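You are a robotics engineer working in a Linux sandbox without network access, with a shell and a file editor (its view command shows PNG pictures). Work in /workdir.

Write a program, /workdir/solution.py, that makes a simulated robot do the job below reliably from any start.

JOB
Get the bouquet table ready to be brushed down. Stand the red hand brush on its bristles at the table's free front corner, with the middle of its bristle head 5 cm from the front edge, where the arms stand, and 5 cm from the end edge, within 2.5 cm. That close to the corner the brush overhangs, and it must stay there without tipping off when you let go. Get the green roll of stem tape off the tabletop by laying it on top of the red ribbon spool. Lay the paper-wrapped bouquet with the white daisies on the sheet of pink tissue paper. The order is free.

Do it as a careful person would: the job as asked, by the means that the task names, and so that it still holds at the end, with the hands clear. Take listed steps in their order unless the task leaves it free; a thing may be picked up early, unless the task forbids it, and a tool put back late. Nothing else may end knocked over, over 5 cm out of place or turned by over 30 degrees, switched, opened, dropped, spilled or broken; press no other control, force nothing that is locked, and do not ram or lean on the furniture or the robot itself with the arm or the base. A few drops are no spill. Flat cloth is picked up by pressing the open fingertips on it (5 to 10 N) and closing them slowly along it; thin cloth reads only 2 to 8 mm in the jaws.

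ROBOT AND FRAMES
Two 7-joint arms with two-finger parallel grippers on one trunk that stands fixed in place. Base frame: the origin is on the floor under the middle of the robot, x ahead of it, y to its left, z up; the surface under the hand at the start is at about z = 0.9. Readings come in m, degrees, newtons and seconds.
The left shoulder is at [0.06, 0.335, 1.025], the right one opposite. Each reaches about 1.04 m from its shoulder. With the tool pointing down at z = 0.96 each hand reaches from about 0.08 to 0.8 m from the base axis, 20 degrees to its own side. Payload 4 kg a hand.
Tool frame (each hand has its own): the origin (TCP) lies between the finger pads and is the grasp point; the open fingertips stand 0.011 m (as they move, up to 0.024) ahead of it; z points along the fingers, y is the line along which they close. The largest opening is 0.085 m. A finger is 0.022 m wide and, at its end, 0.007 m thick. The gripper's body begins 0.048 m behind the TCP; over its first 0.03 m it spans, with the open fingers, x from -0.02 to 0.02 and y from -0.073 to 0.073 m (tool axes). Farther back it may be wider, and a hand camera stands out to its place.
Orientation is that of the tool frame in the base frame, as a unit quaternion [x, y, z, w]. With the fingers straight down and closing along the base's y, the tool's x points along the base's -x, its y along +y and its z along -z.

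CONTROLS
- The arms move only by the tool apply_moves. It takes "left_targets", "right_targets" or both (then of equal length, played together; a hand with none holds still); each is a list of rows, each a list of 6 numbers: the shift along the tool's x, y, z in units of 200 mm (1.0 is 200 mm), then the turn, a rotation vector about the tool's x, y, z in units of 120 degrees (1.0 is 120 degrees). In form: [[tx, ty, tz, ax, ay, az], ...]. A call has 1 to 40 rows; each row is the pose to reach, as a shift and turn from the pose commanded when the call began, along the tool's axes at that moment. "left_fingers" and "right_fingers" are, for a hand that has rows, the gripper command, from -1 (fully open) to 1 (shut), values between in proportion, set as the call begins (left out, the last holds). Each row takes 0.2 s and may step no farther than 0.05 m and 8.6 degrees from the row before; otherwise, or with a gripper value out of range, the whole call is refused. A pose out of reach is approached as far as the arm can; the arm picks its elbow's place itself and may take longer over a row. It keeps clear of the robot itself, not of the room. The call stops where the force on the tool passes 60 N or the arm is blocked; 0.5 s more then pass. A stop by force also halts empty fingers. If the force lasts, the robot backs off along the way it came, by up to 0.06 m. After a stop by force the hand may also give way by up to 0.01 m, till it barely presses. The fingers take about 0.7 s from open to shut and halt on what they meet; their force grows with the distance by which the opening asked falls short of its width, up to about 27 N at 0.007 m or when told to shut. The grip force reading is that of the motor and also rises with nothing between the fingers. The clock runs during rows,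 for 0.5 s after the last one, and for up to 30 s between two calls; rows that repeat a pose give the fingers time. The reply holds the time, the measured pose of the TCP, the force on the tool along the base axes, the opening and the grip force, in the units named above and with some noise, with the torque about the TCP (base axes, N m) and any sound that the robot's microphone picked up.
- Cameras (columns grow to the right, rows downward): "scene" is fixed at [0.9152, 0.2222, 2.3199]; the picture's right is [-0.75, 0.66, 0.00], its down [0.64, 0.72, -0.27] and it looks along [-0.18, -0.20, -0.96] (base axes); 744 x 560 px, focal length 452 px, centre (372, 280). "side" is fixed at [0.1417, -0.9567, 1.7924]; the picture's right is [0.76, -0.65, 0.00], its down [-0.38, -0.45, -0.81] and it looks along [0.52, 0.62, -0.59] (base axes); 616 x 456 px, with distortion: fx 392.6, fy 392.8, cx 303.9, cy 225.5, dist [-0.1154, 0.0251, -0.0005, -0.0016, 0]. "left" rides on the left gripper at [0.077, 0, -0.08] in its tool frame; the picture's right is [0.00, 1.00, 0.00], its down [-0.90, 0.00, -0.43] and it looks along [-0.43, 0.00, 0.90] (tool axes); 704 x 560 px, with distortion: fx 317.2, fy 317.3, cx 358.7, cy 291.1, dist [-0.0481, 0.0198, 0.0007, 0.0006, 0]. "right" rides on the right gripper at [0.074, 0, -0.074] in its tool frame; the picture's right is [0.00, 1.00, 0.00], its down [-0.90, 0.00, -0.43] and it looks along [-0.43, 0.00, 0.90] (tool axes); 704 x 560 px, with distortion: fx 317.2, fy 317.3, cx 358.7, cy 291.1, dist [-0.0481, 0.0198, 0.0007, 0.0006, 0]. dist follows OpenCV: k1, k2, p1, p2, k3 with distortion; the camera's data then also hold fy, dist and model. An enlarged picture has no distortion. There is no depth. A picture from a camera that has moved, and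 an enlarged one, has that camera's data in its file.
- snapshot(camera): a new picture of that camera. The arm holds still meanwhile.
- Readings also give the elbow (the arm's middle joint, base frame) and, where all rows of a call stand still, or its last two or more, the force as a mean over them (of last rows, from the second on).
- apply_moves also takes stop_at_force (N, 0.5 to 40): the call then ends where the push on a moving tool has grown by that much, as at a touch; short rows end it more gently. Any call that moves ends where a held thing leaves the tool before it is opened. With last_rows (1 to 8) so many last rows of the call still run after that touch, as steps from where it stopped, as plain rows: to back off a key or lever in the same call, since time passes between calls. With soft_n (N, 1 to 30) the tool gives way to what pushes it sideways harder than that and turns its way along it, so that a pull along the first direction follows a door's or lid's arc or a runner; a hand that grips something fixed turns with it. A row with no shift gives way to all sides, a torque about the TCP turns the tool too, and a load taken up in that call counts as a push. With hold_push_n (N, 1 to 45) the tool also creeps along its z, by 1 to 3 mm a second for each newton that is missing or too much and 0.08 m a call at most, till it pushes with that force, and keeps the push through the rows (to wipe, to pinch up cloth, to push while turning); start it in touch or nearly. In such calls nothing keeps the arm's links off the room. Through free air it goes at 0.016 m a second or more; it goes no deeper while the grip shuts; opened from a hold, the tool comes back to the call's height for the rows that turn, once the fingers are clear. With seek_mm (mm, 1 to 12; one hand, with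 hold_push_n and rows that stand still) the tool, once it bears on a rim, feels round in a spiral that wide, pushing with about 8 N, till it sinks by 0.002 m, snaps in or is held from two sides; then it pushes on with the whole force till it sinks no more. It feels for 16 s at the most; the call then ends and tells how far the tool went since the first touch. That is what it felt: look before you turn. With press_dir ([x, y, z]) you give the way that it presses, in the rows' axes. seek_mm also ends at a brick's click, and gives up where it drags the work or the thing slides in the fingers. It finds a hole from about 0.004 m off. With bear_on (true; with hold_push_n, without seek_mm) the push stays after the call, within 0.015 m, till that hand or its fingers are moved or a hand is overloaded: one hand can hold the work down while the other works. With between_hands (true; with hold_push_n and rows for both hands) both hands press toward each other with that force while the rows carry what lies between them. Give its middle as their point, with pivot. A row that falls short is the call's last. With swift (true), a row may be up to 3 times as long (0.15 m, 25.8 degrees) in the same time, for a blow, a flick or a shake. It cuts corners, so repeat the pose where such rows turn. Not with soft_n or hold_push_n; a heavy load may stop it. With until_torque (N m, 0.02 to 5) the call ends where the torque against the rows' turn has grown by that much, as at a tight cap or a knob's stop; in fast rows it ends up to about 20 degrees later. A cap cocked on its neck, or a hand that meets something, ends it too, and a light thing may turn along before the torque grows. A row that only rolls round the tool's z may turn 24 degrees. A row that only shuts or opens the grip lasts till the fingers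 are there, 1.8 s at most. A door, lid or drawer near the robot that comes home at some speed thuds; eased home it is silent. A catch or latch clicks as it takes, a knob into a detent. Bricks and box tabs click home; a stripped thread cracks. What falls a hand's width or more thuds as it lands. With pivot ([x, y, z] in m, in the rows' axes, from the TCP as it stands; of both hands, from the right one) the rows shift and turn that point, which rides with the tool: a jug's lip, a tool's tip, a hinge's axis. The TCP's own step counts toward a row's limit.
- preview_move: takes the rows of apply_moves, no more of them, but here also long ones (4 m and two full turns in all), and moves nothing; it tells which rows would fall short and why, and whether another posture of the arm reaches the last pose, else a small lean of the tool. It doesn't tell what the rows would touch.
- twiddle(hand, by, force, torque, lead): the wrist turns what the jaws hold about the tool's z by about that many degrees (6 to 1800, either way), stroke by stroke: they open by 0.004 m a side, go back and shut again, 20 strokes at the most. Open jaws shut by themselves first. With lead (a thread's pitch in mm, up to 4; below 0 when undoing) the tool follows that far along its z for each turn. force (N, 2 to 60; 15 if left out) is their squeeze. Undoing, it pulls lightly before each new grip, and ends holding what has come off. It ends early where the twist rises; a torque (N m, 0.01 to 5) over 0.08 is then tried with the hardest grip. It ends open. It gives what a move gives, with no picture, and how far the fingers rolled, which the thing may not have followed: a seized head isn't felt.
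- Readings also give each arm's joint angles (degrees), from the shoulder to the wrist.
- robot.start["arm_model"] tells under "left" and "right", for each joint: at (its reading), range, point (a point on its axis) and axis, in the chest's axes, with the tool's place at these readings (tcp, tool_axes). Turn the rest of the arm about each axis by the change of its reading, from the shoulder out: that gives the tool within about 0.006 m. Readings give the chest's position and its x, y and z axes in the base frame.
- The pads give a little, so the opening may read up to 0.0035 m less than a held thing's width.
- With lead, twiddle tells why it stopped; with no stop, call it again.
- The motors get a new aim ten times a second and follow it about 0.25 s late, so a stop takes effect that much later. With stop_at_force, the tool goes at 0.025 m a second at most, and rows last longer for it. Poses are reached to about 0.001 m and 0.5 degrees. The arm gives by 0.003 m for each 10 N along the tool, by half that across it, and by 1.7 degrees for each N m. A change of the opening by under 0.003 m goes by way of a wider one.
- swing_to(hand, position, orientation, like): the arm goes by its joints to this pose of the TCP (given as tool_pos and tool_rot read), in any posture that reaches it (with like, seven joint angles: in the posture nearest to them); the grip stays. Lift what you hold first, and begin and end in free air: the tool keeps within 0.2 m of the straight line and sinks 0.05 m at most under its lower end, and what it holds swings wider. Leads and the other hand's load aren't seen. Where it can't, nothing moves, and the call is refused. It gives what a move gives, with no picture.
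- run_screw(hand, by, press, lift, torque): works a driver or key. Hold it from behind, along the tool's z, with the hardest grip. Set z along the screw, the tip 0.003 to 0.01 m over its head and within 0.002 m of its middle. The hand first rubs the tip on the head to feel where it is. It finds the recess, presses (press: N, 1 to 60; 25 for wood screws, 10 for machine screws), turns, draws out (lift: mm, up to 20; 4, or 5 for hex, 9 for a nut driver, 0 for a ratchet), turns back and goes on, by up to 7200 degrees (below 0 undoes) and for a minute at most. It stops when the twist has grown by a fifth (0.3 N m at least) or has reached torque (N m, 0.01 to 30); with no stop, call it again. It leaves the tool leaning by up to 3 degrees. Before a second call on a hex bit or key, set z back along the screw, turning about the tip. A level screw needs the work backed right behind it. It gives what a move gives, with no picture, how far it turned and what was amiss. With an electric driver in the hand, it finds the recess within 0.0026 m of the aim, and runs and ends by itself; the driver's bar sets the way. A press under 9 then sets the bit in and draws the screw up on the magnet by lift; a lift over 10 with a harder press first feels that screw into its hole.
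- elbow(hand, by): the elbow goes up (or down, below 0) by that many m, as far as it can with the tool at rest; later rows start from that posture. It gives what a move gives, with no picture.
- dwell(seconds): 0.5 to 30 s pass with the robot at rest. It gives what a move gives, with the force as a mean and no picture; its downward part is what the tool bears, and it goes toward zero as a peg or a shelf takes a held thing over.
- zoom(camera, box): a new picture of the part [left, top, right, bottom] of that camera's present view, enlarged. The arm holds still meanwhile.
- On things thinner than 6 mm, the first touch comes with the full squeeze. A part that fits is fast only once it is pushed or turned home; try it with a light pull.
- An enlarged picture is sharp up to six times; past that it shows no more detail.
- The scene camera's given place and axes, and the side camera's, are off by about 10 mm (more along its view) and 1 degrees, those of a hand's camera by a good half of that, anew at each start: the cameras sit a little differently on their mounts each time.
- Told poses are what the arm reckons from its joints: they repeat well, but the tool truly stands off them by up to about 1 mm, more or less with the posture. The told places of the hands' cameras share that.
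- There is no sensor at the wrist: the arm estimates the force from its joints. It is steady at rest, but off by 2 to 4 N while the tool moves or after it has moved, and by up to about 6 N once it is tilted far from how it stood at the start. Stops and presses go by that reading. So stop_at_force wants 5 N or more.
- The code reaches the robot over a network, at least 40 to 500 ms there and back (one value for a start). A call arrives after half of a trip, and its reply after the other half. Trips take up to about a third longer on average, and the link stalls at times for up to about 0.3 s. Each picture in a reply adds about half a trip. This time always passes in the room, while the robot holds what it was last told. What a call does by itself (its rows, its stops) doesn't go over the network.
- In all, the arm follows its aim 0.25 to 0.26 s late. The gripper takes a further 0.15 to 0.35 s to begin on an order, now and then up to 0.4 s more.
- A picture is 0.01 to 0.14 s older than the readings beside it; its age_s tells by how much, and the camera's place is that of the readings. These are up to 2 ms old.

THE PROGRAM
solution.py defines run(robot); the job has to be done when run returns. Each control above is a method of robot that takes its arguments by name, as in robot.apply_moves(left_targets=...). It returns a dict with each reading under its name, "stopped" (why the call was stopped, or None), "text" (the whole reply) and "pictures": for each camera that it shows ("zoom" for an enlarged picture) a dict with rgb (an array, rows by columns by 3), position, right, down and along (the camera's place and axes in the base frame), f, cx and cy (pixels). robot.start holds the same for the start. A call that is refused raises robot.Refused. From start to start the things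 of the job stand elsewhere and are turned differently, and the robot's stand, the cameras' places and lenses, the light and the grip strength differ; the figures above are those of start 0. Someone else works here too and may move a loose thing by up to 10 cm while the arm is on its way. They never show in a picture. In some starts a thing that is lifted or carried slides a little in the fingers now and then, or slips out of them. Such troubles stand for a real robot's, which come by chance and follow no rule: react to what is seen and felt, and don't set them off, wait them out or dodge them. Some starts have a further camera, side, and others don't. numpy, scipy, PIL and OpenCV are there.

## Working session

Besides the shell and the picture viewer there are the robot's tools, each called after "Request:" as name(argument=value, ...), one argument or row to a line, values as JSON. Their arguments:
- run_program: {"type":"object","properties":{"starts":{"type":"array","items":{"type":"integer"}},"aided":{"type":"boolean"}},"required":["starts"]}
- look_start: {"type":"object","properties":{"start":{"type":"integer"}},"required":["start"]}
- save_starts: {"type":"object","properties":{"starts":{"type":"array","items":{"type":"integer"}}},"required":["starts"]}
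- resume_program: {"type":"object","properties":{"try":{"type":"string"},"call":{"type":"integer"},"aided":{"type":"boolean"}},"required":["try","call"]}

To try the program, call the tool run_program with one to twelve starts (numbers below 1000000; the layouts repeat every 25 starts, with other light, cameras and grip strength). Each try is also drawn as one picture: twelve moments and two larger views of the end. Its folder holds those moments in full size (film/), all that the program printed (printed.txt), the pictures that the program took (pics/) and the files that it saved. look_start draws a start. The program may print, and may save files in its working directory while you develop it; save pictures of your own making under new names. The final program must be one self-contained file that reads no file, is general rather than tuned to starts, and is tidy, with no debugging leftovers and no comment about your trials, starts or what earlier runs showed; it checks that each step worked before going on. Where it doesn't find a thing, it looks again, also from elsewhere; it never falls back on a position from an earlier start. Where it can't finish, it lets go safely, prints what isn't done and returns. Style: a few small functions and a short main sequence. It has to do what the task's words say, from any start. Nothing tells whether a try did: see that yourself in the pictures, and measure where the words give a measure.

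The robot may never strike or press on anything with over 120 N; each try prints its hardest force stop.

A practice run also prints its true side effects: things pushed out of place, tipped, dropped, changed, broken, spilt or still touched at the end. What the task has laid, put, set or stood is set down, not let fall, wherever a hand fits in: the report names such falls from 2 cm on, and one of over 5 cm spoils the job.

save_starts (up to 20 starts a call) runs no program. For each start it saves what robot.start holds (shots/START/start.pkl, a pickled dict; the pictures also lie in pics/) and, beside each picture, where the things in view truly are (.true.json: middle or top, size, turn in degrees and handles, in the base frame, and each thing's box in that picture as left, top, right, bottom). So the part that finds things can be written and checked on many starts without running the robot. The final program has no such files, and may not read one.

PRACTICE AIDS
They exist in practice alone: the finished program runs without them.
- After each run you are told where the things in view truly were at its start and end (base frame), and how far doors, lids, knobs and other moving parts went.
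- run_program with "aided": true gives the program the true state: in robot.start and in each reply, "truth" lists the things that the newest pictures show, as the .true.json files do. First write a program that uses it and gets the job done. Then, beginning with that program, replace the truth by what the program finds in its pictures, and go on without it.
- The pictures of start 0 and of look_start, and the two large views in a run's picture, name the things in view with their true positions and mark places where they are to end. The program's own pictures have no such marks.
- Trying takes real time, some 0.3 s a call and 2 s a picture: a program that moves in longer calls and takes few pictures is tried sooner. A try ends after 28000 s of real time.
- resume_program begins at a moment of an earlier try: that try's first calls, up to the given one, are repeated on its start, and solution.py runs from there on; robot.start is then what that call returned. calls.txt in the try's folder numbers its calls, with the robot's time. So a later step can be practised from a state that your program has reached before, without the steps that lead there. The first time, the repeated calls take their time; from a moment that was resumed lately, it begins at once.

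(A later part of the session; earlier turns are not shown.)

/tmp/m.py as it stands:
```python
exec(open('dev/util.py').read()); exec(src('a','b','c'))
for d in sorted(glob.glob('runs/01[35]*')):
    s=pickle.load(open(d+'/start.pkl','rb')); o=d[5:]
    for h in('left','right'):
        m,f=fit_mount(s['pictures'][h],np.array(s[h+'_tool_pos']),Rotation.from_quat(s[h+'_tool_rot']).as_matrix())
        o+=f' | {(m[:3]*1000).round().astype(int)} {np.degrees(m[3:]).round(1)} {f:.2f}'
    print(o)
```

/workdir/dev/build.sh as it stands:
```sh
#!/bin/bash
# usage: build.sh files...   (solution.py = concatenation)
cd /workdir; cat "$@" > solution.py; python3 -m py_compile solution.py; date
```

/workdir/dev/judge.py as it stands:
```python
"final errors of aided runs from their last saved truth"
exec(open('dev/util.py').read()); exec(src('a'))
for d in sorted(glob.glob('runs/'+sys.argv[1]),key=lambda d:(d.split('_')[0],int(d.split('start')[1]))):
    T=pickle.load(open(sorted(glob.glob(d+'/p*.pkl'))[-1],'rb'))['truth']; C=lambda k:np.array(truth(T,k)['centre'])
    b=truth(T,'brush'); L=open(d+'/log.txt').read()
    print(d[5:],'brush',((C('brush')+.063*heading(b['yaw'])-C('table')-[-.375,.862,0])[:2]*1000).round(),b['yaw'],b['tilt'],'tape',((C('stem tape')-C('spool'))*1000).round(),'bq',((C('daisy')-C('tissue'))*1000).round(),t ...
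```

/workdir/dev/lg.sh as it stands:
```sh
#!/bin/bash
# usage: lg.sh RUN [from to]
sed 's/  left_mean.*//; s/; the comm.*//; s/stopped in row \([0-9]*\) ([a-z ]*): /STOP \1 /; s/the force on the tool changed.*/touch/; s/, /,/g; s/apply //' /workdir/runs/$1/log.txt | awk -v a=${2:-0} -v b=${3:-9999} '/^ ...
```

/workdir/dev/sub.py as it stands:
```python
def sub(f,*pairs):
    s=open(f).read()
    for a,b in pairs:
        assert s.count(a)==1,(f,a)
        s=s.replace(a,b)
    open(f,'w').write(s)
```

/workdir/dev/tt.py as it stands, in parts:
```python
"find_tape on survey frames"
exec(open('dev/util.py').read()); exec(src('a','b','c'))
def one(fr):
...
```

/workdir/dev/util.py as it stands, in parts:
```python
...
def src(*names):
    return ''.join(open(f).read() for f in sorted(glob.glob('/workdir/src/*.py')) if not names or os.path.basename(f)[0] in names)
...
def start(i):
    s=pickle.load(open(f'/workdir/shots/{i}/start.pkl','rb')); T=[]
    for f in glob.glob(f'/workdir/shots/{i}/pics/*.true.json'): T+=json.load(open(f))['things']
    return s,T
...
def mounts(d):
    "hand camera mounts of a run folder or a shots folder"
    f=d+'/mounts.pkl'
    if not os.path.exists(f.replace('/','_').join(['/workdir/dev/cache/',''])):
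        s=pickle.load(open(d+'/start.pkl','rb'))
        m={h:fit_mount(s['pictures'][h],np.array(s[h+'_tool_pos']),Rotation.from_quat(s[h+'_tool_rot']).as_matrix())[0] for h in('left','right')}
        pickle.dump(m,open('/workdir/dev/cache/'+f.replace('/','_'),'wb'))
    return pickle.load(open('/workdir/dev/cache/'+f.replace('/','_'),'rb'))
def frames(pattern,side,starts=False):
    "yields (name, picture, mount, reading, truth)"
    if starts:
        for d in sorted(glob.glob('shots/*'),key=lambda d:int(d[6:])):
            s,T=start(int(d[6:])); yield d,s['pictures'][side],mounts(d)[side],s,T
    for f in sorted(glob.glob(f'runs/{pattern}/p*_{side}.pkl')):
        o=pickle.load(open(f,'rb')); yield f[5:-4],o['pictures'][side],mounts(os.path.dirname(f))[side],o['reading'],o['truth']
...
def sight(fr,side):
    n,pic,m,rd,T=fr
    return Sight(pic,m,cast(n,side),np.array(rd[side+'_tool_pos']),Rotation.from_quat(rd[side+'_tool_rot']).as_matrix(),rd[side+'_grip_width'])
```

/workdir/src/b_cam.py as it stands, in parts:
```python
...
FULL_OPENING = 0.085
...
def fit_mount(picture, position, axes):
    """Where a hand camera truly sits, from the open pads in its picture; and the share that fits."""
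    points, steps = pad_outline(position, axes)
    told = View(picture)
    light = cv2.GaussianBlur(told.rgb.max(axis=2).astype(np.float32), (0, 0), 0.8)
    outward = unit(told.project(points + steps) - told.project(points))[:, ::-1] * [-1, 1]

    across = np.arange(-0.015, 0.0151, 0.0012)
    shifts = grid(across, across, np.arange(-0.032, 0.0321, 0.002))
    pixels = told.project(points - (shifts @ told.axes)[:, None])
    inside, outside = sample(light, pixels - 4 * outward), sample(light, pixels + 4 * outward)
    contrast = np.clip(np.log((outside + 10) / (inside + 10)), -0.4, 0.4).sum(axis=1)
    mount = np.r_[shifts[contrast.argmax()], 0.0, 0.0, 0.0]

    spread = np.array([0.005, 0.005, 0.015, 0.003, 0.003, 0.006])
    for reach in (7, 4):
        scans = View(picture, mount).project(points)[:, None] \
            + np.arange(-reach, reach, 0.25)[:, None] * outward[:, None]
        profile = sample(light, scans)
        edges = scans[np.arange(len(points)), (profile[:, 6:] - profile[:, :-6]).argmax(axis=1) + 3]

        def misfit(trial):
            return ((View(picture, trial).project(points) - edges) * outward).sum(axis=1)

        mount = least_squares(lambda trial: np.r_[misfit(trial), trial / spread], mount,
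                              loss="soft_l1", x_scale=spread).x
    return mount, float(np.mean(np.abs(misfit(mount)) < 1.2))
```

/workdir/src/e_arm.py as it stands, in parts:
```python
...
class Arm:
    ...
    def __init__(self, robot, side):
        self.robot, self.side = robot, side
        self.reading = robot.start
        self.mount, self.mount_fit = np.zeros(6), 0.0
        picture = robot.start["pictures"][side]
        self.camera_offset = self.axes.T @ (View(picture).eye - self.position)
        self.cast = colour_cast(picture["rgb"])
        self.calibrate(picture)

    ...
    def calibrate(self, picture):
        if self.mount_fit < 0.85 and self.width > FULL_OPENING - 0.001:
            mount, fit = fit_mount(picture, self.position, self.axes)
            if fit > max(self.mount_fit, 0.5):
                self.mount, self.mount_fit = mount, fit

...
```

View /tmp/o.png

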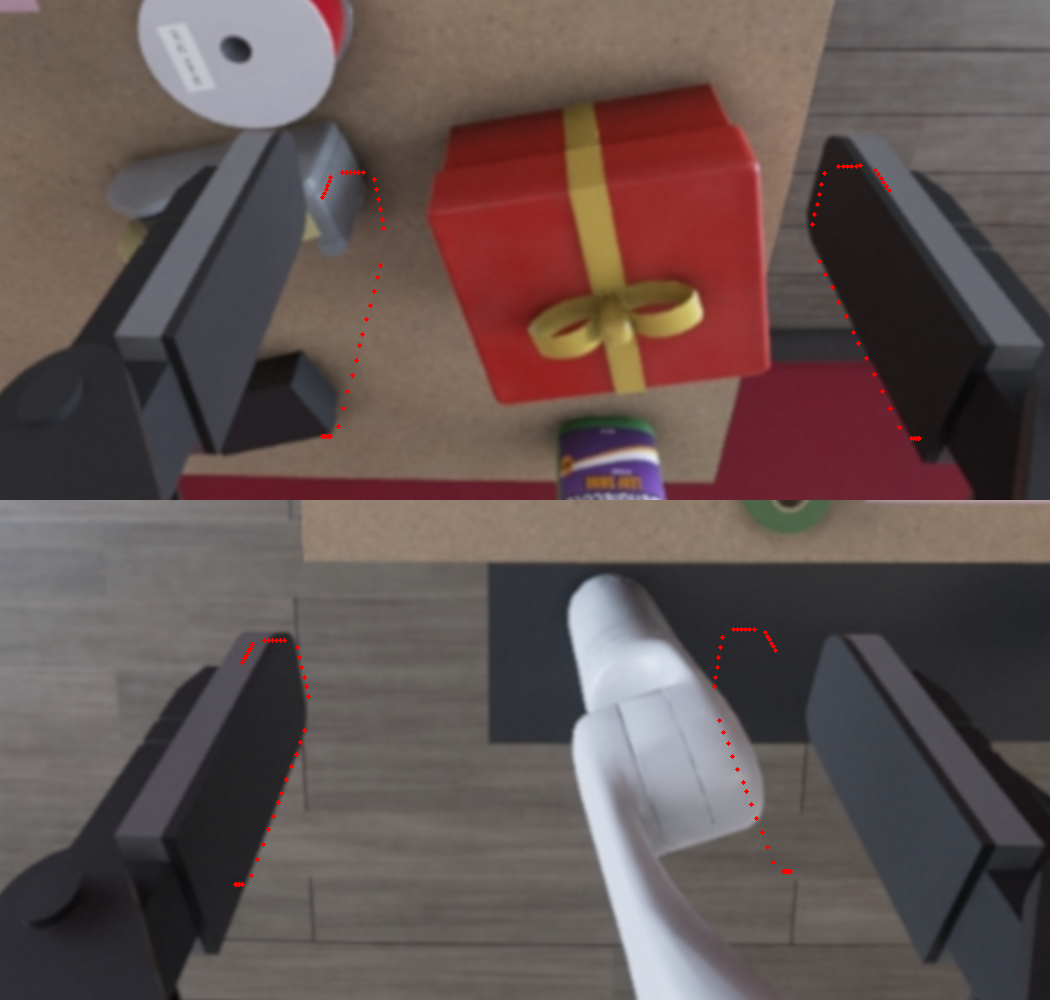

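```bash
cd /workdir && cat > dev/tm.py <<'E'
"mount fit variants"
exec(open('dev/util.py').read())
code=src('a','b','c').replace("told.rgb.max(axis=2).astype(np.float32)","CH(told.rgb.astype(np.float32))")
exec(code)
V={'max':lambda a:a.max(axis=2),'2R-B':lambda a:np.maximum(2*a[...,0]-a[...,2],0),'mx+sat':lambda a:2*a.max(axis=2)-a.min(axis=2),'R':lambda a:a[...,0]}
def one(job):
    global CH
    d,h=job; s=pickle.load(open(d+'/start.pkl','rb'))
    L=[(s['pictures'][h],s)]+[(f[1],f[3]) for f in frames(d[5:],h) if f[3][h+'_grip_width']>.084][:8]
    R={}
    for k,CH in V.items():
        R[k]=[fit_mount(pic,np.array(rd[h+'_tool_pos']),Rotation.from_quat(rd[h+'_tool_rot']).as_matrix()) for pic,rd in L]
        if k in('max','2R-B'):
            pic,rd=L[0]
            R[k+' mean']=[fit_mount(dict(pic,rgb=np.mean([l[0]['rgb'] for l in L[:i+1]],axis=0)),np.array(rd[h+'_tool_pos']),Rotation.from_quat(rd[h+'_tool_rot']).as_matrix()) for i in range(min(4,len(L)))]
    return d,h,R
from multiprocessing import Pool
cv2.setNumThreads(1)
J=[(d,h) for d in sorted(glob.glob('runs/00[78]*')+glob.glob('runs/01[1235]*')) if os.path.exists(d+'/start.pkl') for h in('left','right')]
with Pool(4) as P: R=P.map(one,J)
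pickle.dump(R,open('/tmp/tm.pkl','wb'))
E
cat > dev/tm2.py <<'E'
import pickle,numpy as np
R=pickle.load(open('/tmp/tm.pkl','rb')); print(len(R))
for h in('left','right'):
  for k in R[0][2]:
    o=f'{h:5} {k:10}'; bad=[]
    for i in range(4):
        E=[];F=[]
        for d,hh,r in R:
            if hh!=h or len(r[k])<=i: continue
            al=sorted([x for v in r.values() for x in v],key=lambda x:-x[1]); t=np.median([m for m,f in al[:8]],axis=0)
            m,f=r[k][i]; E.append(np.linalg.norm((m-t)[:3])*1000); F.append(f)
        E=np.array(E);F=np.array(F); bad+=list(F[E>3])
        o+=f' | bad {(E>3).sum():2}/{len(E)} med {np.median(E):.1f} low {(F<.8).sum():2}'
    print(o,'maxfit of bad',np.sort(bad)[-3:].round(2))
E
time python3 dev/tm.py; python3 dev/tm2.py
```

```text
122
left  max        | bad  1/61 med 0.1 low  5 | bad 47/49 med 13.9 low 49 | bad 27/49 med 3.5 low 45 | bad  5/49 med 0.9 low 39 maxfit of bad [0.65 0.67 0.68]
left  max mean   | bad  1/61 med 0.1 low  5 | bad  0/49 med 0.4 low  1 | bad  2/49 med 0.5 low  6 | bad  1/49 med 0.4 low  6 maxfit of bad [0.5  0.61 0.64]
left  2R-B       | bad  0/61 med 0.1 low  1 | bad 38/49 med 12.8 low 46 | bad 19/49 med 1.9 low 42 | bad  4/49 med 0.8 low 21 maxfit of bad [0.65 0.67 0.68]
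left  2R-B mean  | bad  0/61 med 0.1 low  1 | bad  0/49 med 0.4 low  0 | bad  1/49 med 0.3 low  1 | bad  0/49 med 0.3 low  0 maxfit of bad [0.71]
left  mx+sat     | bad  1/61 med 0.1 low  1 | bad 40/49 med 12.9 low 45 | bad 21/49 med 2.3 low 43 | bad  4/49 med 0.9 low 21 maxfit of bad [0.65 0.67 0.68]
left  R          | bad  1/61 med 0.1 low  5 | bad 46/49 med 13.7 low 49 | bad 27/49 med 3.5 low 44 | bad  6/49 med 0.9 low 36 maxfit of bad [0.65 0.67 0.68]
right max        | bad  0/61 med 0.8 low  1 | bad  0/49 med 0.2 low  0 | bad  0/49 med 0.2 low  0 | bad  0/49 med 0.2 low  3 maxfit of bad []
right max mean   | bad  0/61 med 0.8 low  1 | bad  0/49 med 1.0 low  0 | bad  0/49 med 1.0 low  0 | bad  0/49 med 0.9 low  0 maxfit of bad []
right 2R-B       | bad  0/61 med 0.9 low  1 | bad  0/49 med 0.2 low  0 | bad  0/49 med 0.2 low  0 | bad  0/49 med 0.2 low  2 maxfit of bad []
right 2R-B mean  | bad  0/61 med 0.9 low  1 | bad  0/49 med 1.0 low  0 | bad  0/49 med 1.0 low  0 | bad  0/49 med 1.0 low  0 maxfit of bad []
right mx+sat     | bad  0/61 med 0.9 low  1 | bad  0/49 med 0.2 low  0 | bad  0/49 med 0.2 low  0 | bad  0/49 med 0.2 low  2 maxfit of bad []
right R          | bad  0/61 med 0.8 low  1 | bad  0/49 med 0.2 low  0 | bad  0/49 med 0.2 low  0 | bad  0/49 med 0.2 low  3 maxfit of bad []
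real	6m23.277s
user	11m2.309s
sys	1m19.193s
```

```bash
cd /workdir && python3 - <<'E'
exec(open('dev/sub.py').read())
sub('src/b_cam.py',
('''    light = cv2.GaussianBlur(told.rgb.max(axis=2).astype(np.float32), (0, 0), 0.8)
''','''    red, _, blue = cv2.split(told.rgb.astype(np.float32))
    light = cv2.GaussianBlur(np.maximum(2 * red - blue, 0), (0, 0), 0.8)  # the pads are dark and cool
'''))
sub('src/e_arm.py',
('''        self.mount, self.mount_fit = np.zeros(6), 0.0
''','''        self.mount, self.mount_fit, self.pad_pictures = np.zeros(6), 0.0, []
'''),
('''        if self.mount_fit < 0.85 and self.width > FULL_OPENING - 0.001:
            mount, fit = fit_mount(picture, self.position, self.axes)
            if fit > max(self.mount_fit, 0.5):
''','''        """The open pads stay put while the background changes, so the mean picture shows them best."""
        if self.mount_fit < 0.85 and self.width > FULL_OPENING - 0.001:
            self.pad_pictures.append(picture["rgb"])
            mean_picture = dict(picture, rgb=np.mean(self.pad_pictures, axis=0))
            mount, fit = fit_mount(mean_picture, self.position, self.axes)
            if fit > max(self.mount_fit, 0.72):
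'''))
E
rm -f dev/cache/*; python3 /tmp/m.py | awk '{print}' | grep -E "111|129|107|108"; dev/lg.sh 015_start132 | sed 's/ F \[[^]]*\]//; s/ q \[[^]]*\]//' | grep "bouquet\|STOP\|> .*paper" | cut -c1-110
```

```text
013_start107 | [-3  2 15] [ 0.  -0.2 -0.6] 0.94 | [ 1  7 11] [ 0.2  0.  -0.1] 0.82
013_start108 | [ 1 -1  1] [0.1 0.1 0.1] 0.86 | [0 0 4] [0.  0.1 0.1] 0.86
013_start111 | [ -1   2 -10] [ 0.2  0.  -0.1] 0.81 | [-5 -5 13] [-0.  -0.2 -0.4] 0.83
015_start129 | [-6 -1 12] [-0.  -0.   0.8] 0.71 | [-1 -1  4] [ 0.  -0.2  0.1] 0.85
   find bouquet ([0.828,-0.508,0.9],0,0.73)
21 l 54.4 [0.3797,0.4161,0.985] w 0.0 STOP 4 the held thing left the tool
   find bouquet ([0.828,-0.506,0.9],0,0.72)
45 l 110.0 [0.2421,0.5305,0.9609] w 0.0359 STOP 10 touch
   find bouquet ([0.828,-0.506,0.9],0,0.72)
66 l 156.9 [0.4846,0.5358,0.9594] w 0.0655 STOP 10 touch
   find bouquet ([0.828,-0.506,0.9],0,0.72)
   find bouquet ([0.828,-0.509,0.9],0,0.75)
   find bouquet ([0.828,-0.502,0.9],2,0.74)
      > aisy bouquet [0.828,-0.509,1.028] -90.0 1 0.893
      > aisy bouquet [0.828,-0.509,1.072] -89.0 1 0.937
85 r 201.8 [0.3862,-0.1831,1.1895] w 0.0 STOP 31 the held thing left the tool
      > aisy bouquet [0.556,-0.163,1.031] -53.0 0 0.9
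   find bouquet None
   find bouquet ([0.556,-0.161,0.9],37,0.74)
   find bouquet ([0.557,-0.158,0.9],38,0.74)
   find bouquet ([0.548,-0.15,0.9],42,0.73)
      > aisy bouquet [0.558,-0.161,1.032] -53.0 0 0.9
      > aisy bouquet [0.558,-0.165,1.071] -53.0 1 0.932
      > aisy bouquet [0.391,-0.022,1.054] -46.0 1 0.917
109 r 256.9 [0.2994,-0.0929,1.1629] w 0.0063 STOP 13 touch
      > aisy bouquet [0.394,-0.021,1.031] -46.0 0 0.9
      > tissue paper [0.371,-0.048,0.9] None None 0
   find bouquet None
   find bouquet ([0.394,-0.021,0.9],44,0.7)
```

View /workdir/runs/015_start132/film.png

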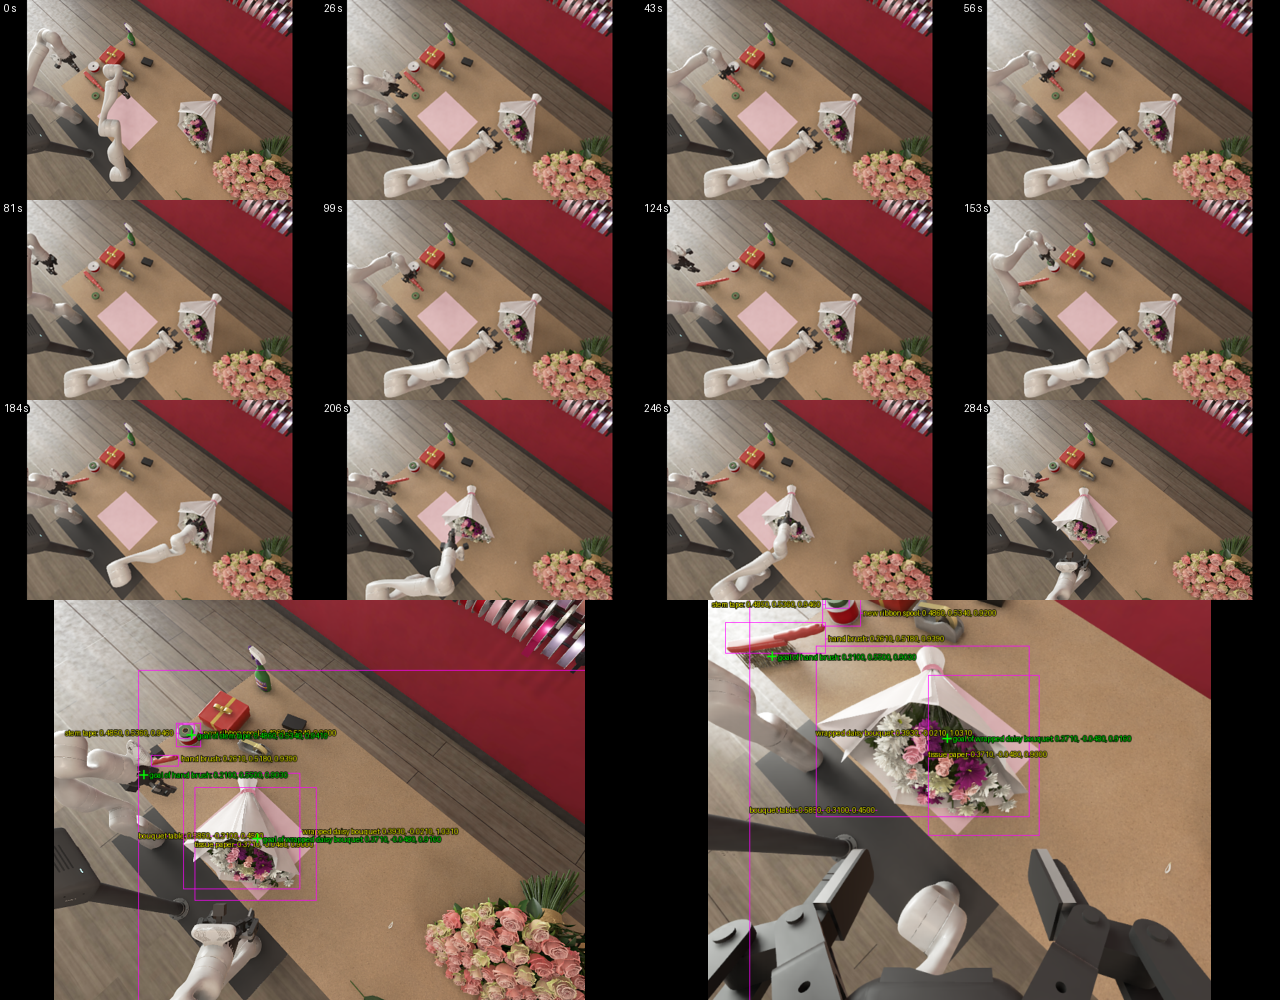

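```bash
cd /workdir && dev/build.sh src/*.py dev/spy.py; df -h /workdir | tail -1
```

```text
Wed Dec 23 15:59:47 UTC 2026
/dev/vda        252G  5.5G   76G   7% /
```

Request:
run_program(
  starts=[125,129,135,137,150,151,152,154,156,157,159,160],
  aided=true,
)

```text
start 125: the program ran to its end; ended at 180 s after 75 calls; force stops 0; side effects: none; picture: runs/016_start125/film.png
truly, at the start (base frame, m): hand brush middle [0.54, 0.439, 0.939], turned 90.0 degrees; bouquet table middle [0.735, -0.26, 0.45], turned -90.0 degrees; stem tape middle [0.442, 0.277, 0.906], turned -68.0 degrees; new ribbon spool middle [0.672, 0.341, 0.92], turned -173.0 degrees; wrapped daisy bouquet middle [0.976, -0.459, 1.028], turned -90.0 degrees; tissue paper middle [0.52, 0.0, 0.9], its own corners [[0.36, 0.2, 0.9], [0.36, -0.2, 0.9], [0.68, -0.2, 0.9], [0.68, 0.2, 0.9]], 100% lying open
truly, at the end (base frame, m): hand brush middle [0.404, 0.562, 0.939], turned 135.0 degrees; bouquet table middle [0.735, -0.26, 0.45], turned -90.0 degrees; stem tape middle [0.673, 0.34, 0.946], turned -68.0 degrees; new ribbon spool middle [0.672, 0.341, 0.92], turned -173.0 degrees; wrapped daisy bouquet middle [0.54, 0.012, 1.031], turned -45.0 degrees; tissue paper middle [0.52, 0.0, 0.9], its own corners [[0.36, 0.2, 0.9], [0.36, -0.2, 0.9], [0.68, -0.2, 0.9], [0.68, 0.2, 0.9]], 100% lying open

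start 129: the program ran to its end; ended at 185 s after 76 calls; force stops 0; side effects: none; picture: runs/016_start129/film.png
truly, at the start (base frame, m): hand brush middle [0.39, 0.389, 0.939], turned 90.0 degrees; bouquet table middle [0.585, -0.31, 0.45], turned -90.0 degrees; stem tape middle [0.219, 0.217, 0.906], turned -50.0 degrees; new ribbon spool middle [0.53, 0.283, 0.92], turned -169.0 degrees; wrapped daisy bouquet middle [0.826, -0.508, 1.028], turned -90.0 degrees; tissue paper middle [0.37, -0.05, 0.9], its own corners [[0.21, 0.15, 0.9], [0.21, -0.25, 0.9], [0.53, -0.25, 0.9], [0.53, 0.15, 0.9]], 100% lying open; box lid middle [0.67, 0.48, 0.972], turned -78.0 degrees; gift box middle [0.67, 0.48, 0.936], turned -78.0 degrees; tape dispenser middle [0.65, 0.25, 0.936], turned -75.0 degrees
truly, at the end (base frame, m): hand brush middle [0.253, 0.514, 0.939], turned 135.0 degrees; bouquet table middle [0.585, -0.31, 0.45], turned -90.0 degrees; stem tape middle [0.534, 0.282, 0.946], turned -50.0 degrees; new ribbon spool middle [0.53, 0.283, 0.92], turned -169.0 degrees; wrapped daisy bouquet middle [0.383, -0.046, 1.031], turned -46.0 degrees; tissue paper middle [0.37, -0.05, 0.9], its own corners [[0.21, 0.15, 0.9], [0.21, -0.25, 0.9], [0.53, -0.25, 0.9], [0.53, 0.15, 0.9]], 100% lying open

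start 135: the program ran to its end; ended at 187 s after 75 calls; force stops 0; side effects: none; picture: runs/016_start135/film.png
truly, at the start (base frame, m): hand brush middle [0.54, 0.389, 0.939], turned 90.0 degrees; bouquet table middle [0.735, -0.31, 0.45], turned -90.0 degrees; stem tape middle [0.366, 0.32, 0.906], turned -116.0 degrees; new ribbon spool middle [0.623, 0.472, 0.92], turned -92.0 degrees; wrapped daisy bouquet middle [0.976, -0.509, 1.028], turned -90.0 degrees; tissue paper middle [0.52, -0.05, 0.9], its own corners [[0.36, 0.15, 0.9], [0.36, -0.25, 0.9], [0.68, -0.25, 0.9], [0.68, 0.15, 0.9]], 100% lying open
truly, at the end (base frame, m): hand brush middle [0.396, 0.505, 0.939], turned 125.0 degrees; bouquet table middle [0.735, -0.31, 0.45], turned -90.0 degrees; stem tape middle [0.623, 0.468, 0.946], turned -116.0 degrees; new ribbon spool middle [0.623, 0.472, 0.92], turned -92.0 degrees; wrapped daisy bouquet middle [0.536, -0.043, 1.032], turned -44.0 degrees; tissue paper middle [0.52, -0.05, 0.9], its own corners [[0.36, 0.15, 0.9], [0.36, -0.25, 0.9], [0.68, -0.25, 0.9], [0.68, 0.15, 0.9]], 100% lying open

start 137: the program ran to its end; ended at 191 s after 75 calls; force stops 0; side effects: none; picture: runs/016_start137/film.png
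truly, at the start (base frame, m): hand brush middle [0.39, 0.289, 0.939], turned 90.0 degrees; bouquet table middle [0.585, -0.41, 0.45], turned -90.0 degrees; stem tape middle [0.254, 0.129, 0.906], turned 78.0 degrees; new ribbon spool middle [0.497, 0.166, 0.92], turned -173.0 degrees; wrapped daisy bouquet middle [0.826, -0.609, 1.028], turned -90.0 degrees; tissue paper middle [0.37, -0.15, 0.9], its own corners [[0.21, 0.05, 0.9], [0.21, -0.35, 0.9], [0.53, -0.35, 0.9], [0.53, 0.05, 0.9]], 100% lying open; tape dispenser middle [0.65, 0.15, 0.936], turned -75.0 degrees
truly, at the end (base frame, m): hand brush middle [0.259, 0.418, 0.939], turned 145.0 degrees; bouquet table middle [0.585, -0.41, 0.45], turned -90.0 degrees; stem tape middle [0.495, 0.164, 0.946], turned 78.0 degrees; new ribbon spool middle [0.497, 0.166, 0.92], turned -173.0 degrees; wrapped daisy bouquet middle [0.378, -0.135, 1.031], turned -45.0 degrees; tissue paper middle [0.37, -0.15, 0.9], its own corners [[0.21, 0.05, 0.9], [0.21, -0.35, 0.9], [0.53, -0.35, 0.9], [0.53, 0.05, 0.9]], 100% lying open

start 150: the program ran to its end; ended at 216 s after 81 calls; force stops 0; side effects: none; picture: runs/016_start150/film.png
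truly, at the start (base frame, m): hand brush middle [0.54, 0.439, 0.939], turned 90.0 degrees; bouquet table middle [0.735, -0.26, 0.45], turned -90.0 degrees; stem tape middle [0.442, 0.277, 0.906], turned -68.0 degrees; new ribbon spool middle [0.672, 0.341, 0.92], turned -173.0 degrees; wrapped daisy bouquet middle [0.976, -0.459, 1.028], turned -90.0 degrees; tissue paper middle [0.52, 0.0, 0.9], its own corners [[0.36, 0.2, 0.9], [0.36, -0.2, 0.9], [0.68, -0.2, 0.9], [0.68, 0.2, 0.9]], 100% lying open
truly, at the end (base frame, m): hand brush middle [0.409, 0.567, 0.939], turned 145.0 degrees; bouquet table middle [0.735, -0.26, 0.45], turned -90.0 degrees; stem tape middle [0.674, 0.341, 0.946], turned -69.0 degrees; new ribbon spool middle [0.672, 0.341, 0.92], turned -173.0 degrees; wrapped daisy bouquet middle [0.529, 0.017, 1.031], turned -44.0 degrees; tissue paper middle [0.52, 0.0, 0.9], its own corners [[0.36, 0.2, 0.9], [0.36, -0.2, 0.9], [0.68, -0.2, 0.9], [0.68, 0.2, 0.9]], 100% lying open

start 151: the program ran to its end; ended at 194 s after 76 calls; force stops 0; side effects: none; picture: runs/016_start151/film.png
truly, at the start (base frame, m): hand brush middle [0.49, 0.389, 0.939], turned 90.0 degrees; bouquet table middle [0.685, -0.31, 0.45], turned -90.0 degrees; stem tape middle [0.377, 0.211, 0.906], turned -97.0 degrees; new ribbon spool middle [0.589, 0.339, 0.92], turned 149.0 degrees; wrapped daisy bouquet middle [0.926, -0.509, 1.028], turned -90.0 degrees; tissue paper middle [0.47, -0.05, 0.9], its own corners [[0.31, 0.15, 0.9], [0.31, -0.25, 0.9], [0.63, -0.25, 0.9], [0.63, 0.15, 0.9]], 100% lying open; box lid middle [0.77, 0.48, 0.972], turned -78.0 degrees; tape dispenser middle [0.75, 0.25, 0.936], turned -75.0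 degrees; gift box middle [0.77, 0.48, 0.936], turned -78.0 degrees
truly, at the end (base frame, m): hand brush middle [0.369, 0.539, 0.939], turned 165.0 degrees; bouquet table middle [0.685, -0.31, 0.45], turned -90.0 degrees; stem tape middle [0.596, 0.338, 0.946], turned -98.0 degrees; new ribbon spool middle [0.589, 0.339, 0.92], turned 149.0 degrees; wrapped daisy bouquet middle [0.49, -0.036, 1.032], turned -45.0 degrees; tissue paper middle [0.471, -0.049, 0.9], its own corners [[0.311, 0.15, 0.9], [0.311, -0.249, 0.9], [0.631, -0.249, 0.9], [0.631, 0.151, 0.9]], 100% lying open

start 152: the program ran to its end; ended at 190 s after 75 calls; force stops 0; side effects: none; picture: runs/016_start152/film.png
truly, at the start (base frame, m): hand brush middle [0.49, 0.389, 0.939], turned 90.0 degrees; bouquet table middle [0.685, -0.31, 0.45], turned -90.0 degrees; stem tape middle [0.35, 0.217, 0.906], turned 101.0 degrees; new ribbon spool middle [0.603, 0.29, 0.92], turned -56.0 degrees; wrapped daisy bouquet middle [0.926, -0.509, 1.028], turned -90.0 degrees; tissue paper middle [0.47, -0.05, 0.9], its own corners [[0.31, 0.15, 0.9], [0.31, -0.25, 0.9], [0.63, -0.25, 0.9], [0.63, 0.15, 0.9]], 100% lying open; tape dispenser middle [0.75, 0.25, 0.936], turned -75.0 degrees
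truly, at the end (base frame, m): hand brush middle [0.366, 0.528, 0.939], turned 155.0 degrees; bouquet table middle [0.685, -0.31, 0.45], turned -90.0 degrees; stem tape middle [0.605, 0.289, 0.946], turned 101.0 degrees; new ribbon spool middle [0.603, 0.29, 0.92], turned -56.0 degrees; wrapped daisy bouquet middle [0.487, -0.037, 1.031], turned -43.0 degrees; tissue paper middle [0.47, -0.05, 0.9], its own corners [[0.31, 0.15, 0.9], [0.31, -0.25, 0.9], [0.63, -0.25, 0.9], [0.63, 0.15, 0.9]], 100% lying open

start 154: the program ran to its end; ended at 299 s after 117 calls; force stops 0; side effects: none; picture: runs/016_start154/film.png
truly, at the start (base frame, m): hand brush middle [0.39, 0.389, 0.939], turned 90.0 degrees; bouquet table middle [0.585, -0.31, 0.45], turned -90.0 degrees; stem tape middle [0.219, 0.217, 0.906], turned -50.0 degrees; new ribbon spool middle [0.53, 0.283, 0.92], turned -169.0 degrees; wrapped daisy bouquet middle [0.826, -0.509, 1.028], turned -90.0 degrees; tissue paper middle [0.37, -0.05, 0.9], its own corners [[0.21, 0.15, 0.9], [0.21, -0.25, 0.9], [0.53, -0.25, 0.9], [0.53, 0.15, 0.9]], 100% lying open; tape dispenser middle [0.65, 0.25, 0.936], turned -75.0 degrees; box lid middle [0.67, 0.48, 0.972], turned -78.0 degrees
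truly, at the end (base frame, m): hand brush middle [0.254, 0.512, 0.939], turned 135.0 degrees; bouquet table middle [0.585, -0.31, 0.45], turned -90.0 degrees; stem tape middle [0.53, 0.282, 0.946], turned -50.0 degrees; new ribbon spool middle [0.53, 0.283, 0.92], turned -169.0 degrees; wrapped daisy bouquet middle [0.386, -0.03, 1.032], turned -44.0 degrees; tissue paper middle [0.37, -0.05, 0.9], its own corners [[0.21, 0.15, 0.9], [0.21, -0.25, 0.9], [0.53, -0.25, 0.9], [0.53, 0.15, 0.9]], 100% lying open
Trying to lay the bouquet on the tissue: stopped in row 22 (right hand): the held thing left the tool; the commanded pose is now the measured one
Trying to lay the bouquet on the tissue: stopped in row 22 (right hand): the held thing left the tool; the commanded pose is now the measured one

start 156: the program ran to its end; ended at 191 s after 75 calls; force stops 0; side effects: none; picture: runs/016_start156/film.png
truly, at the start (base frame, m): hand brush middle [0.44, 0.339, 0.939], turned 90.0 degrees; bouquet table middle [0.635, -0.36, 0.45], turned -90.0 degrees; stem tape middle [0.337, 0.212, 0.906], turned -27.0 degrees; new ribbon spool middle [0.548, 0.292, 0.92], turned 84.0 degrees; wrapped daisy bouquet middle [0.876, -0.558, 1.028], turned -90.0 degrees; tissue paper middle [0.42, -0.1, 0.9], its own corners [[0.26, 0.1, 0.9], [0.26, -0.3, 0.9], [0.58, -0.3, 0.9], [0.58, 0.1, 0.9]], 100% lying open; tape dispenser middle [0.7, 0.2, 0.936], turned -75.0 degrees; box lid middle [0.72, 0.43, 0.972], turned -78.0 degrees
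truly, at the end (base frame, m): hand brush middle [0.32, 0.491, 0.939], turned 165.0 degrees; bouquet table middle [0.635, -0.36, 0.45], turned -90.0 degrees; stem tape middle [0.551, 0.288, 0.946], turned -26.0 degrees; new ribbon spool middle [0.548, 0.292, 0.92], turned 84.0 degrees; wrapped daisy bouquet middle [0.432, -0.089, 1.031], turned -45.0 degrees; tissue paper middle [0.421, -0.098, 0.9], its own corners [[0.262, 0.102, 0.9], [0.261, -0.298, 0.9], [0.58, -0.298, 0.9], [0.581, 0.101, 0.9]], 100% lying open

start 157: the program ran to its end; ended at 187 s after 76 calls; force stops 0; side effects: none; picture: runs/016_start157/film.png
truly, at the start (base frame, m): hand brush middle [0.39, 0.389, 0.939], turned 90.0 degrees; bouquet table middle [0.585, -0.31, 0.45], turned -90.0 degrees; stem tape middle [0.316, 0.302, 0.906], turned -95.0 degrees; new ribbon spool middle [0.486, 0.534, 0.92], turned -91.0 degrees; wrapped daisy bouquet middle [0.826, -0.509, 1.028], turned -90.0 degrees; tissue paper middle [0.37, -0.05, 0.9], its own corners [[0.21, 0.15, 0.9], [0.21, -0.25, 0.9], [0.53, -0.25, 0.9], [0.53, 0.15, 0.9]], 100% lying open; box lid middle [0.67, 0.48, 0.972], turned -78.0 degrees; gift box middle [0.67, 0.48, 0.936], turned -78.0 degrees; tape dispenser middle [0.65, 0.25, 0.936], turned -75.0 degrees
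truly, at the end (base frame, m): hand brush middle [0.256, 0.515, 0.939], turned 135.0 degrees; bouquet table middle [0.585, -0.31, 0.45], turned -90.0 degrees; stem tape middle [0.485, 0.531, 0.946], turned -96.0 degrees; new ribbon spool middle [0.486, 0.534, 0.92], turned -91.0 degrees; wrapped daisy bouquet middle [0.38, -0.045, 1.032], turned -44.0 degrees; tissue paper middle [0.37, -0.05, 0.9], its own corners [[0.21, 0.15, 0.9], [0.21, -0.25, 0.9], [0.53, -0.25, 0.9], [0.53, 0.15, 0.9]], 100% lying open

start 159: the program ran to its end; ended at 215 s after 81 calls; force stops 0; side effects: none; picture: runs/016_start159/film.png
truly, at the start (base frame, m): hand brush middle [0.39, 0.489, 0.939], turned 90.0 degrees; bouquet table middle [0.585, -0.21, 0.45], turned -90.0 degrees; stem tape middle [0.314, 0.349, 0.906], turned 108.0 degrees; new ribbon spool middle [0.496, 0.532, 0.92], turned -89.0 degrees; wrapped daisy bouquet middle [0.826, -0.408, 1.028], turned -90.0 degrees; tissue paper middle [0.37, 0.05, 0.9], its own corners [[0.21, 0.25, 0.9], [0.21, -0.15, 0.9], [0.53, -0.15, 0.9], [0.53, 0.25, 0.9]], 100% lying open; tape dispenser middle [0.65, 0.35, 0.936], turned -75.0 degrees; box lid middle [0.67, 0.58, 0.972], turned -78.0 degrees
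truly, at the end (base frame, m): hand brush middle [0.247, 0.606, 0.939], turned 125.0 degrees; bouquet table middle [0.585, -0.21, 0.45], turned -90.0 degrees; stem tape middle [0.495, 0.529, 0.946], turned 115.0 degrees; new ribbon spool middle [0.496, 0.532, 0.92], turned -89.0 degrees; wrapped daisy bouquet middle [0.38, 0.057, 1.031], turned -43.0 degrees; tissue paper middle [0.37, 0.05, 0.9], its own corners [[0.21, 0.25, 0.9], [0.21, -0.15, 0.9], [0.53, -0.15, 0.9], [0.53, 0.25, 0.9]], 100% lying open

start 160: the program ran to its end; ended at 240 s after 96 calls; force stops 0; side effects: none; picture: runs/016_start160/film.png
truly, at the start (base frame, m): hand brush middle [0.54, 0.389, 0.939], turned 90.0 degrees; bouquet table middle [0.735, -0.31, 0.45], turned -90.0 degrees; stem tape middle [0.366, 0.32, 0.906], turned -116.0 degrees; new ribbon spool middle [0.623, 0.472, 0.92], turned -92.0 degrees; wrapped daisy bouquet middle [0.976, -0.509, 1.028], turned -90.0 degrees; tissue paper middle [0.52, -0.05, 0.9], its own corners [[0.36, 0.15, 0.9], [0.36, -0.25, 0.9], [0.68, -0.25, 0.9], [0.68, 0.15, 0.9]], 100% lying open; box lid middle [0.82, 0.48, 0.972], turned -78.0 degrees
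truly, at the end (base frame, m): hand brush middle [0.395, 0.504, 0.939], turned 125.0 degrees; bouquet table middle [0.735, -0.31, 0.45], turned -90.0 degrees; stem tape middle [0.624, 0.473, 0.946], turned -116.0 degrees; new ribbon spool middle [0.623, 0.472, 0.92], turned -92.0 degrees; wrapped daisy bouquet middle [0.528, -0.039, 1.031], turned -46.0 degrees; tissue paper middle [0.52, -0.05, 0.9], its own corners [[0.36, 0.15, 0.9], [0.36, -0.25, 0.9], [0.68, -0.25, 0.9], [0.68, 0.15, 0.9]], 100% lying open
Trying to lay the bouquet on the tissue: stopped in row 28 (right hand): the held thing left the tool; the commanded pose is now the measured one
```

```bash
cd /workdir; python3 dev/judge.py '016*' | cut -c1-100; cat > /tmp/g.py <<'E'
exec(open('dev/util.py').read())
R=[]
for d in sorted(glob.glob('runs/01[2356]*')):
    L=open(d+'/log.txt').read(); n=L.count('(right hand): the held'); m=L.count('(left hand): the held')
    for f in sorted(glob.glob(d+'/p*_left.pkl'))[::-1]:
        rd=pickle.load(open(f,'rb'))['reading']
        if rd['right_grip_width']<.02:
            R.append((rd['right_gripper_force'],rd['right_grip_width'],n,m,d[5:])); break
for r in sorted(R): print(*r,end=' | ')
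E
python3 /tmp/g.py
```

```text
016_start125 brush [-1.  5.] 135.0 0 tape [ 1. -1. 26.] bq [ 20.  12. 131.] -45.0 refused 0 reach 1 
016_start129 brush [-2.  7.] 135.0 0 tape [ 4. -1. 26.] bq [ 13.   4. 131.] -46.0 refused 0 reach 0 
016_start135 brush [-0.  5.] 125.0 0 tape [ 0. -4. 26.] bq [ 16.   7. 132.] -44.0 refused 0 reach 1 
016_start137 brush [-3.  2.] 145.0 0 tape [-2. -2. 26.] bq [  8.  15. 131.] -45.0 refused 0 reach 0 
016_start150 brush [-3.  1.] 145.0 0 tape [ 2.  0. 26.] bq [  9.  17. 131.] -44.0 refused 0 reach 1 
016_start151 brush [-2.  3.] 165.0 0 tape [ 7. -1. 26.] bq [ 19.  13. 132.] -45.0 refused 0 reach 0 
016_start152 brush [-1.  3.] 155.0 0 tape [ 2. -1. 26.] bq [ 17.  13. 131.] -43.0 refused 0 reach 0 
016_start154 brush [-1.  5.] 135.0 0 tape [ 0. -1. 26.] bq [ 16.  20. 132.] -44.0 refused 0 reach 0 
016_start156 brush [-1.  5.] 165.0 0 tape [ 3. -4. 26.] bq [ 11.   9. 131.] -45.0 refused 0 reach 0 
016_start157 brush [1. 8.] 135.0 0 tape [-1. -3. 26.] bq [ 10.   5. 132.] -44.0 refused 0 reach 0 le
016_start159 brush [1. 6.] 125.0 0 tape [-1. -3. 26.] bq [ 10.   7. 131.] -43.0 refused 0 reach 0 le
016_start160 brush [-1.  4.] 125.0 0 tape [ 1.  1. 26.] bq [  8.  11. 131.] -46.0 refused 0 reach 1 
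19.5 0.008 0 0 015_start130 | 20.6 0.0076 0 0 013_start100 | 20.7 0.0072 0 0 012_start82 | 21.3 0.0065 0 0 013_start102 | 21.7 0.0077 0 0 012_start80 | 21.8 0.0063 2 2 015_start132 | 22.0 0.0068 0 0 015_start128 | 22.8 0.008 0 0 015_start127 | 24.4 0.0076 0 0 013_start109 | 24.6 0.0085 0 0 016_start157 | 26.0 0.0076 0 0 012_start75 | 26.1 0.007 0 0 013_start87 | 26.8 0.0054 0 0 015_start125 | 27.3 0.0075 0 0 016_start125 | 27.5 0.0064 0 0 012_start79 | 28.0 0.0085 0 0 016_start152 | 28.4 0.008 0 0 016_start150 | 29.9 0.0072 0 0 016_start137 | 31.2 0.008 0 0 015_start134 | 31.5 0.0076 0 0 013_start101 | 31.8 0.0084 0 0 015_start133 | 32.0 0.0084 0 0 012_start78 | 32.6 0.0084 0 0 013_start103 | 33.0 0.008 0 0 015_start112 | 33.8 0.0076 0 0 016_start135 | 34.5 0.0076 0 0 012_start85 | 35.7 0.0085 0 0 016_start159 | 36.1 0.0085 0 0 012_start77 | 36.4 0.0076 0 2 012_start83 | 36.5 0.0076 0 0 016_start151 | 36.8 0.0072 4 0 012_start86 | 37.3 0.0077 0 0 015_start126 | 37.5 0.0081 0 0 013_start110 | 37.5 0.0084 2 0 015_start131 | 39.4 0.0085 0 0 013_start108 | 40.1 0.0075 2 0 013_start111 | 40.6 0.0077 0 2 015_start129 | 41.1 0.0067 0 0 016_start129 | 41.2 0.0073 2 0 016_start160 | 41.3 0.0064 2 0 012_start84 | 42.0 0.008 0 0 015_start136 | 42.4 0.008 0 0 013_start104 | 43.4 0.0067 0 0 013_start81 | 43.5 0.0064 0 0 012_start81 | 43.7 0.008 0 0 013_start107 | 43.8 0.0079 0 0 016_start156 | 43.9 0.0075 0 0 012_start76 | 44.7 0.0076 4 0 016_start154 | 
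```

```bash
cd /workdir && dev/build.sh src/*.py && wc -l solution.py && grep -n "open(\|pickle\|truth\|Spy\|print(" solution.py; python3 -m pyflakes solution.py 2>&1 | head; awk 'length>120' solution.py | wc -l; md5sum solution.py
```

```text
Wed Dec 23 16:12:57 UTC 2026
837 solution.py
835:            print(f"Trying to {step.aim}: {trouble}")
837:        print(f"Not done: {step.aim}.")
python3.13: No module named pyflakes
0
9418a0109b09f2afe61d2a8f76ff9f1b  solution.py
```

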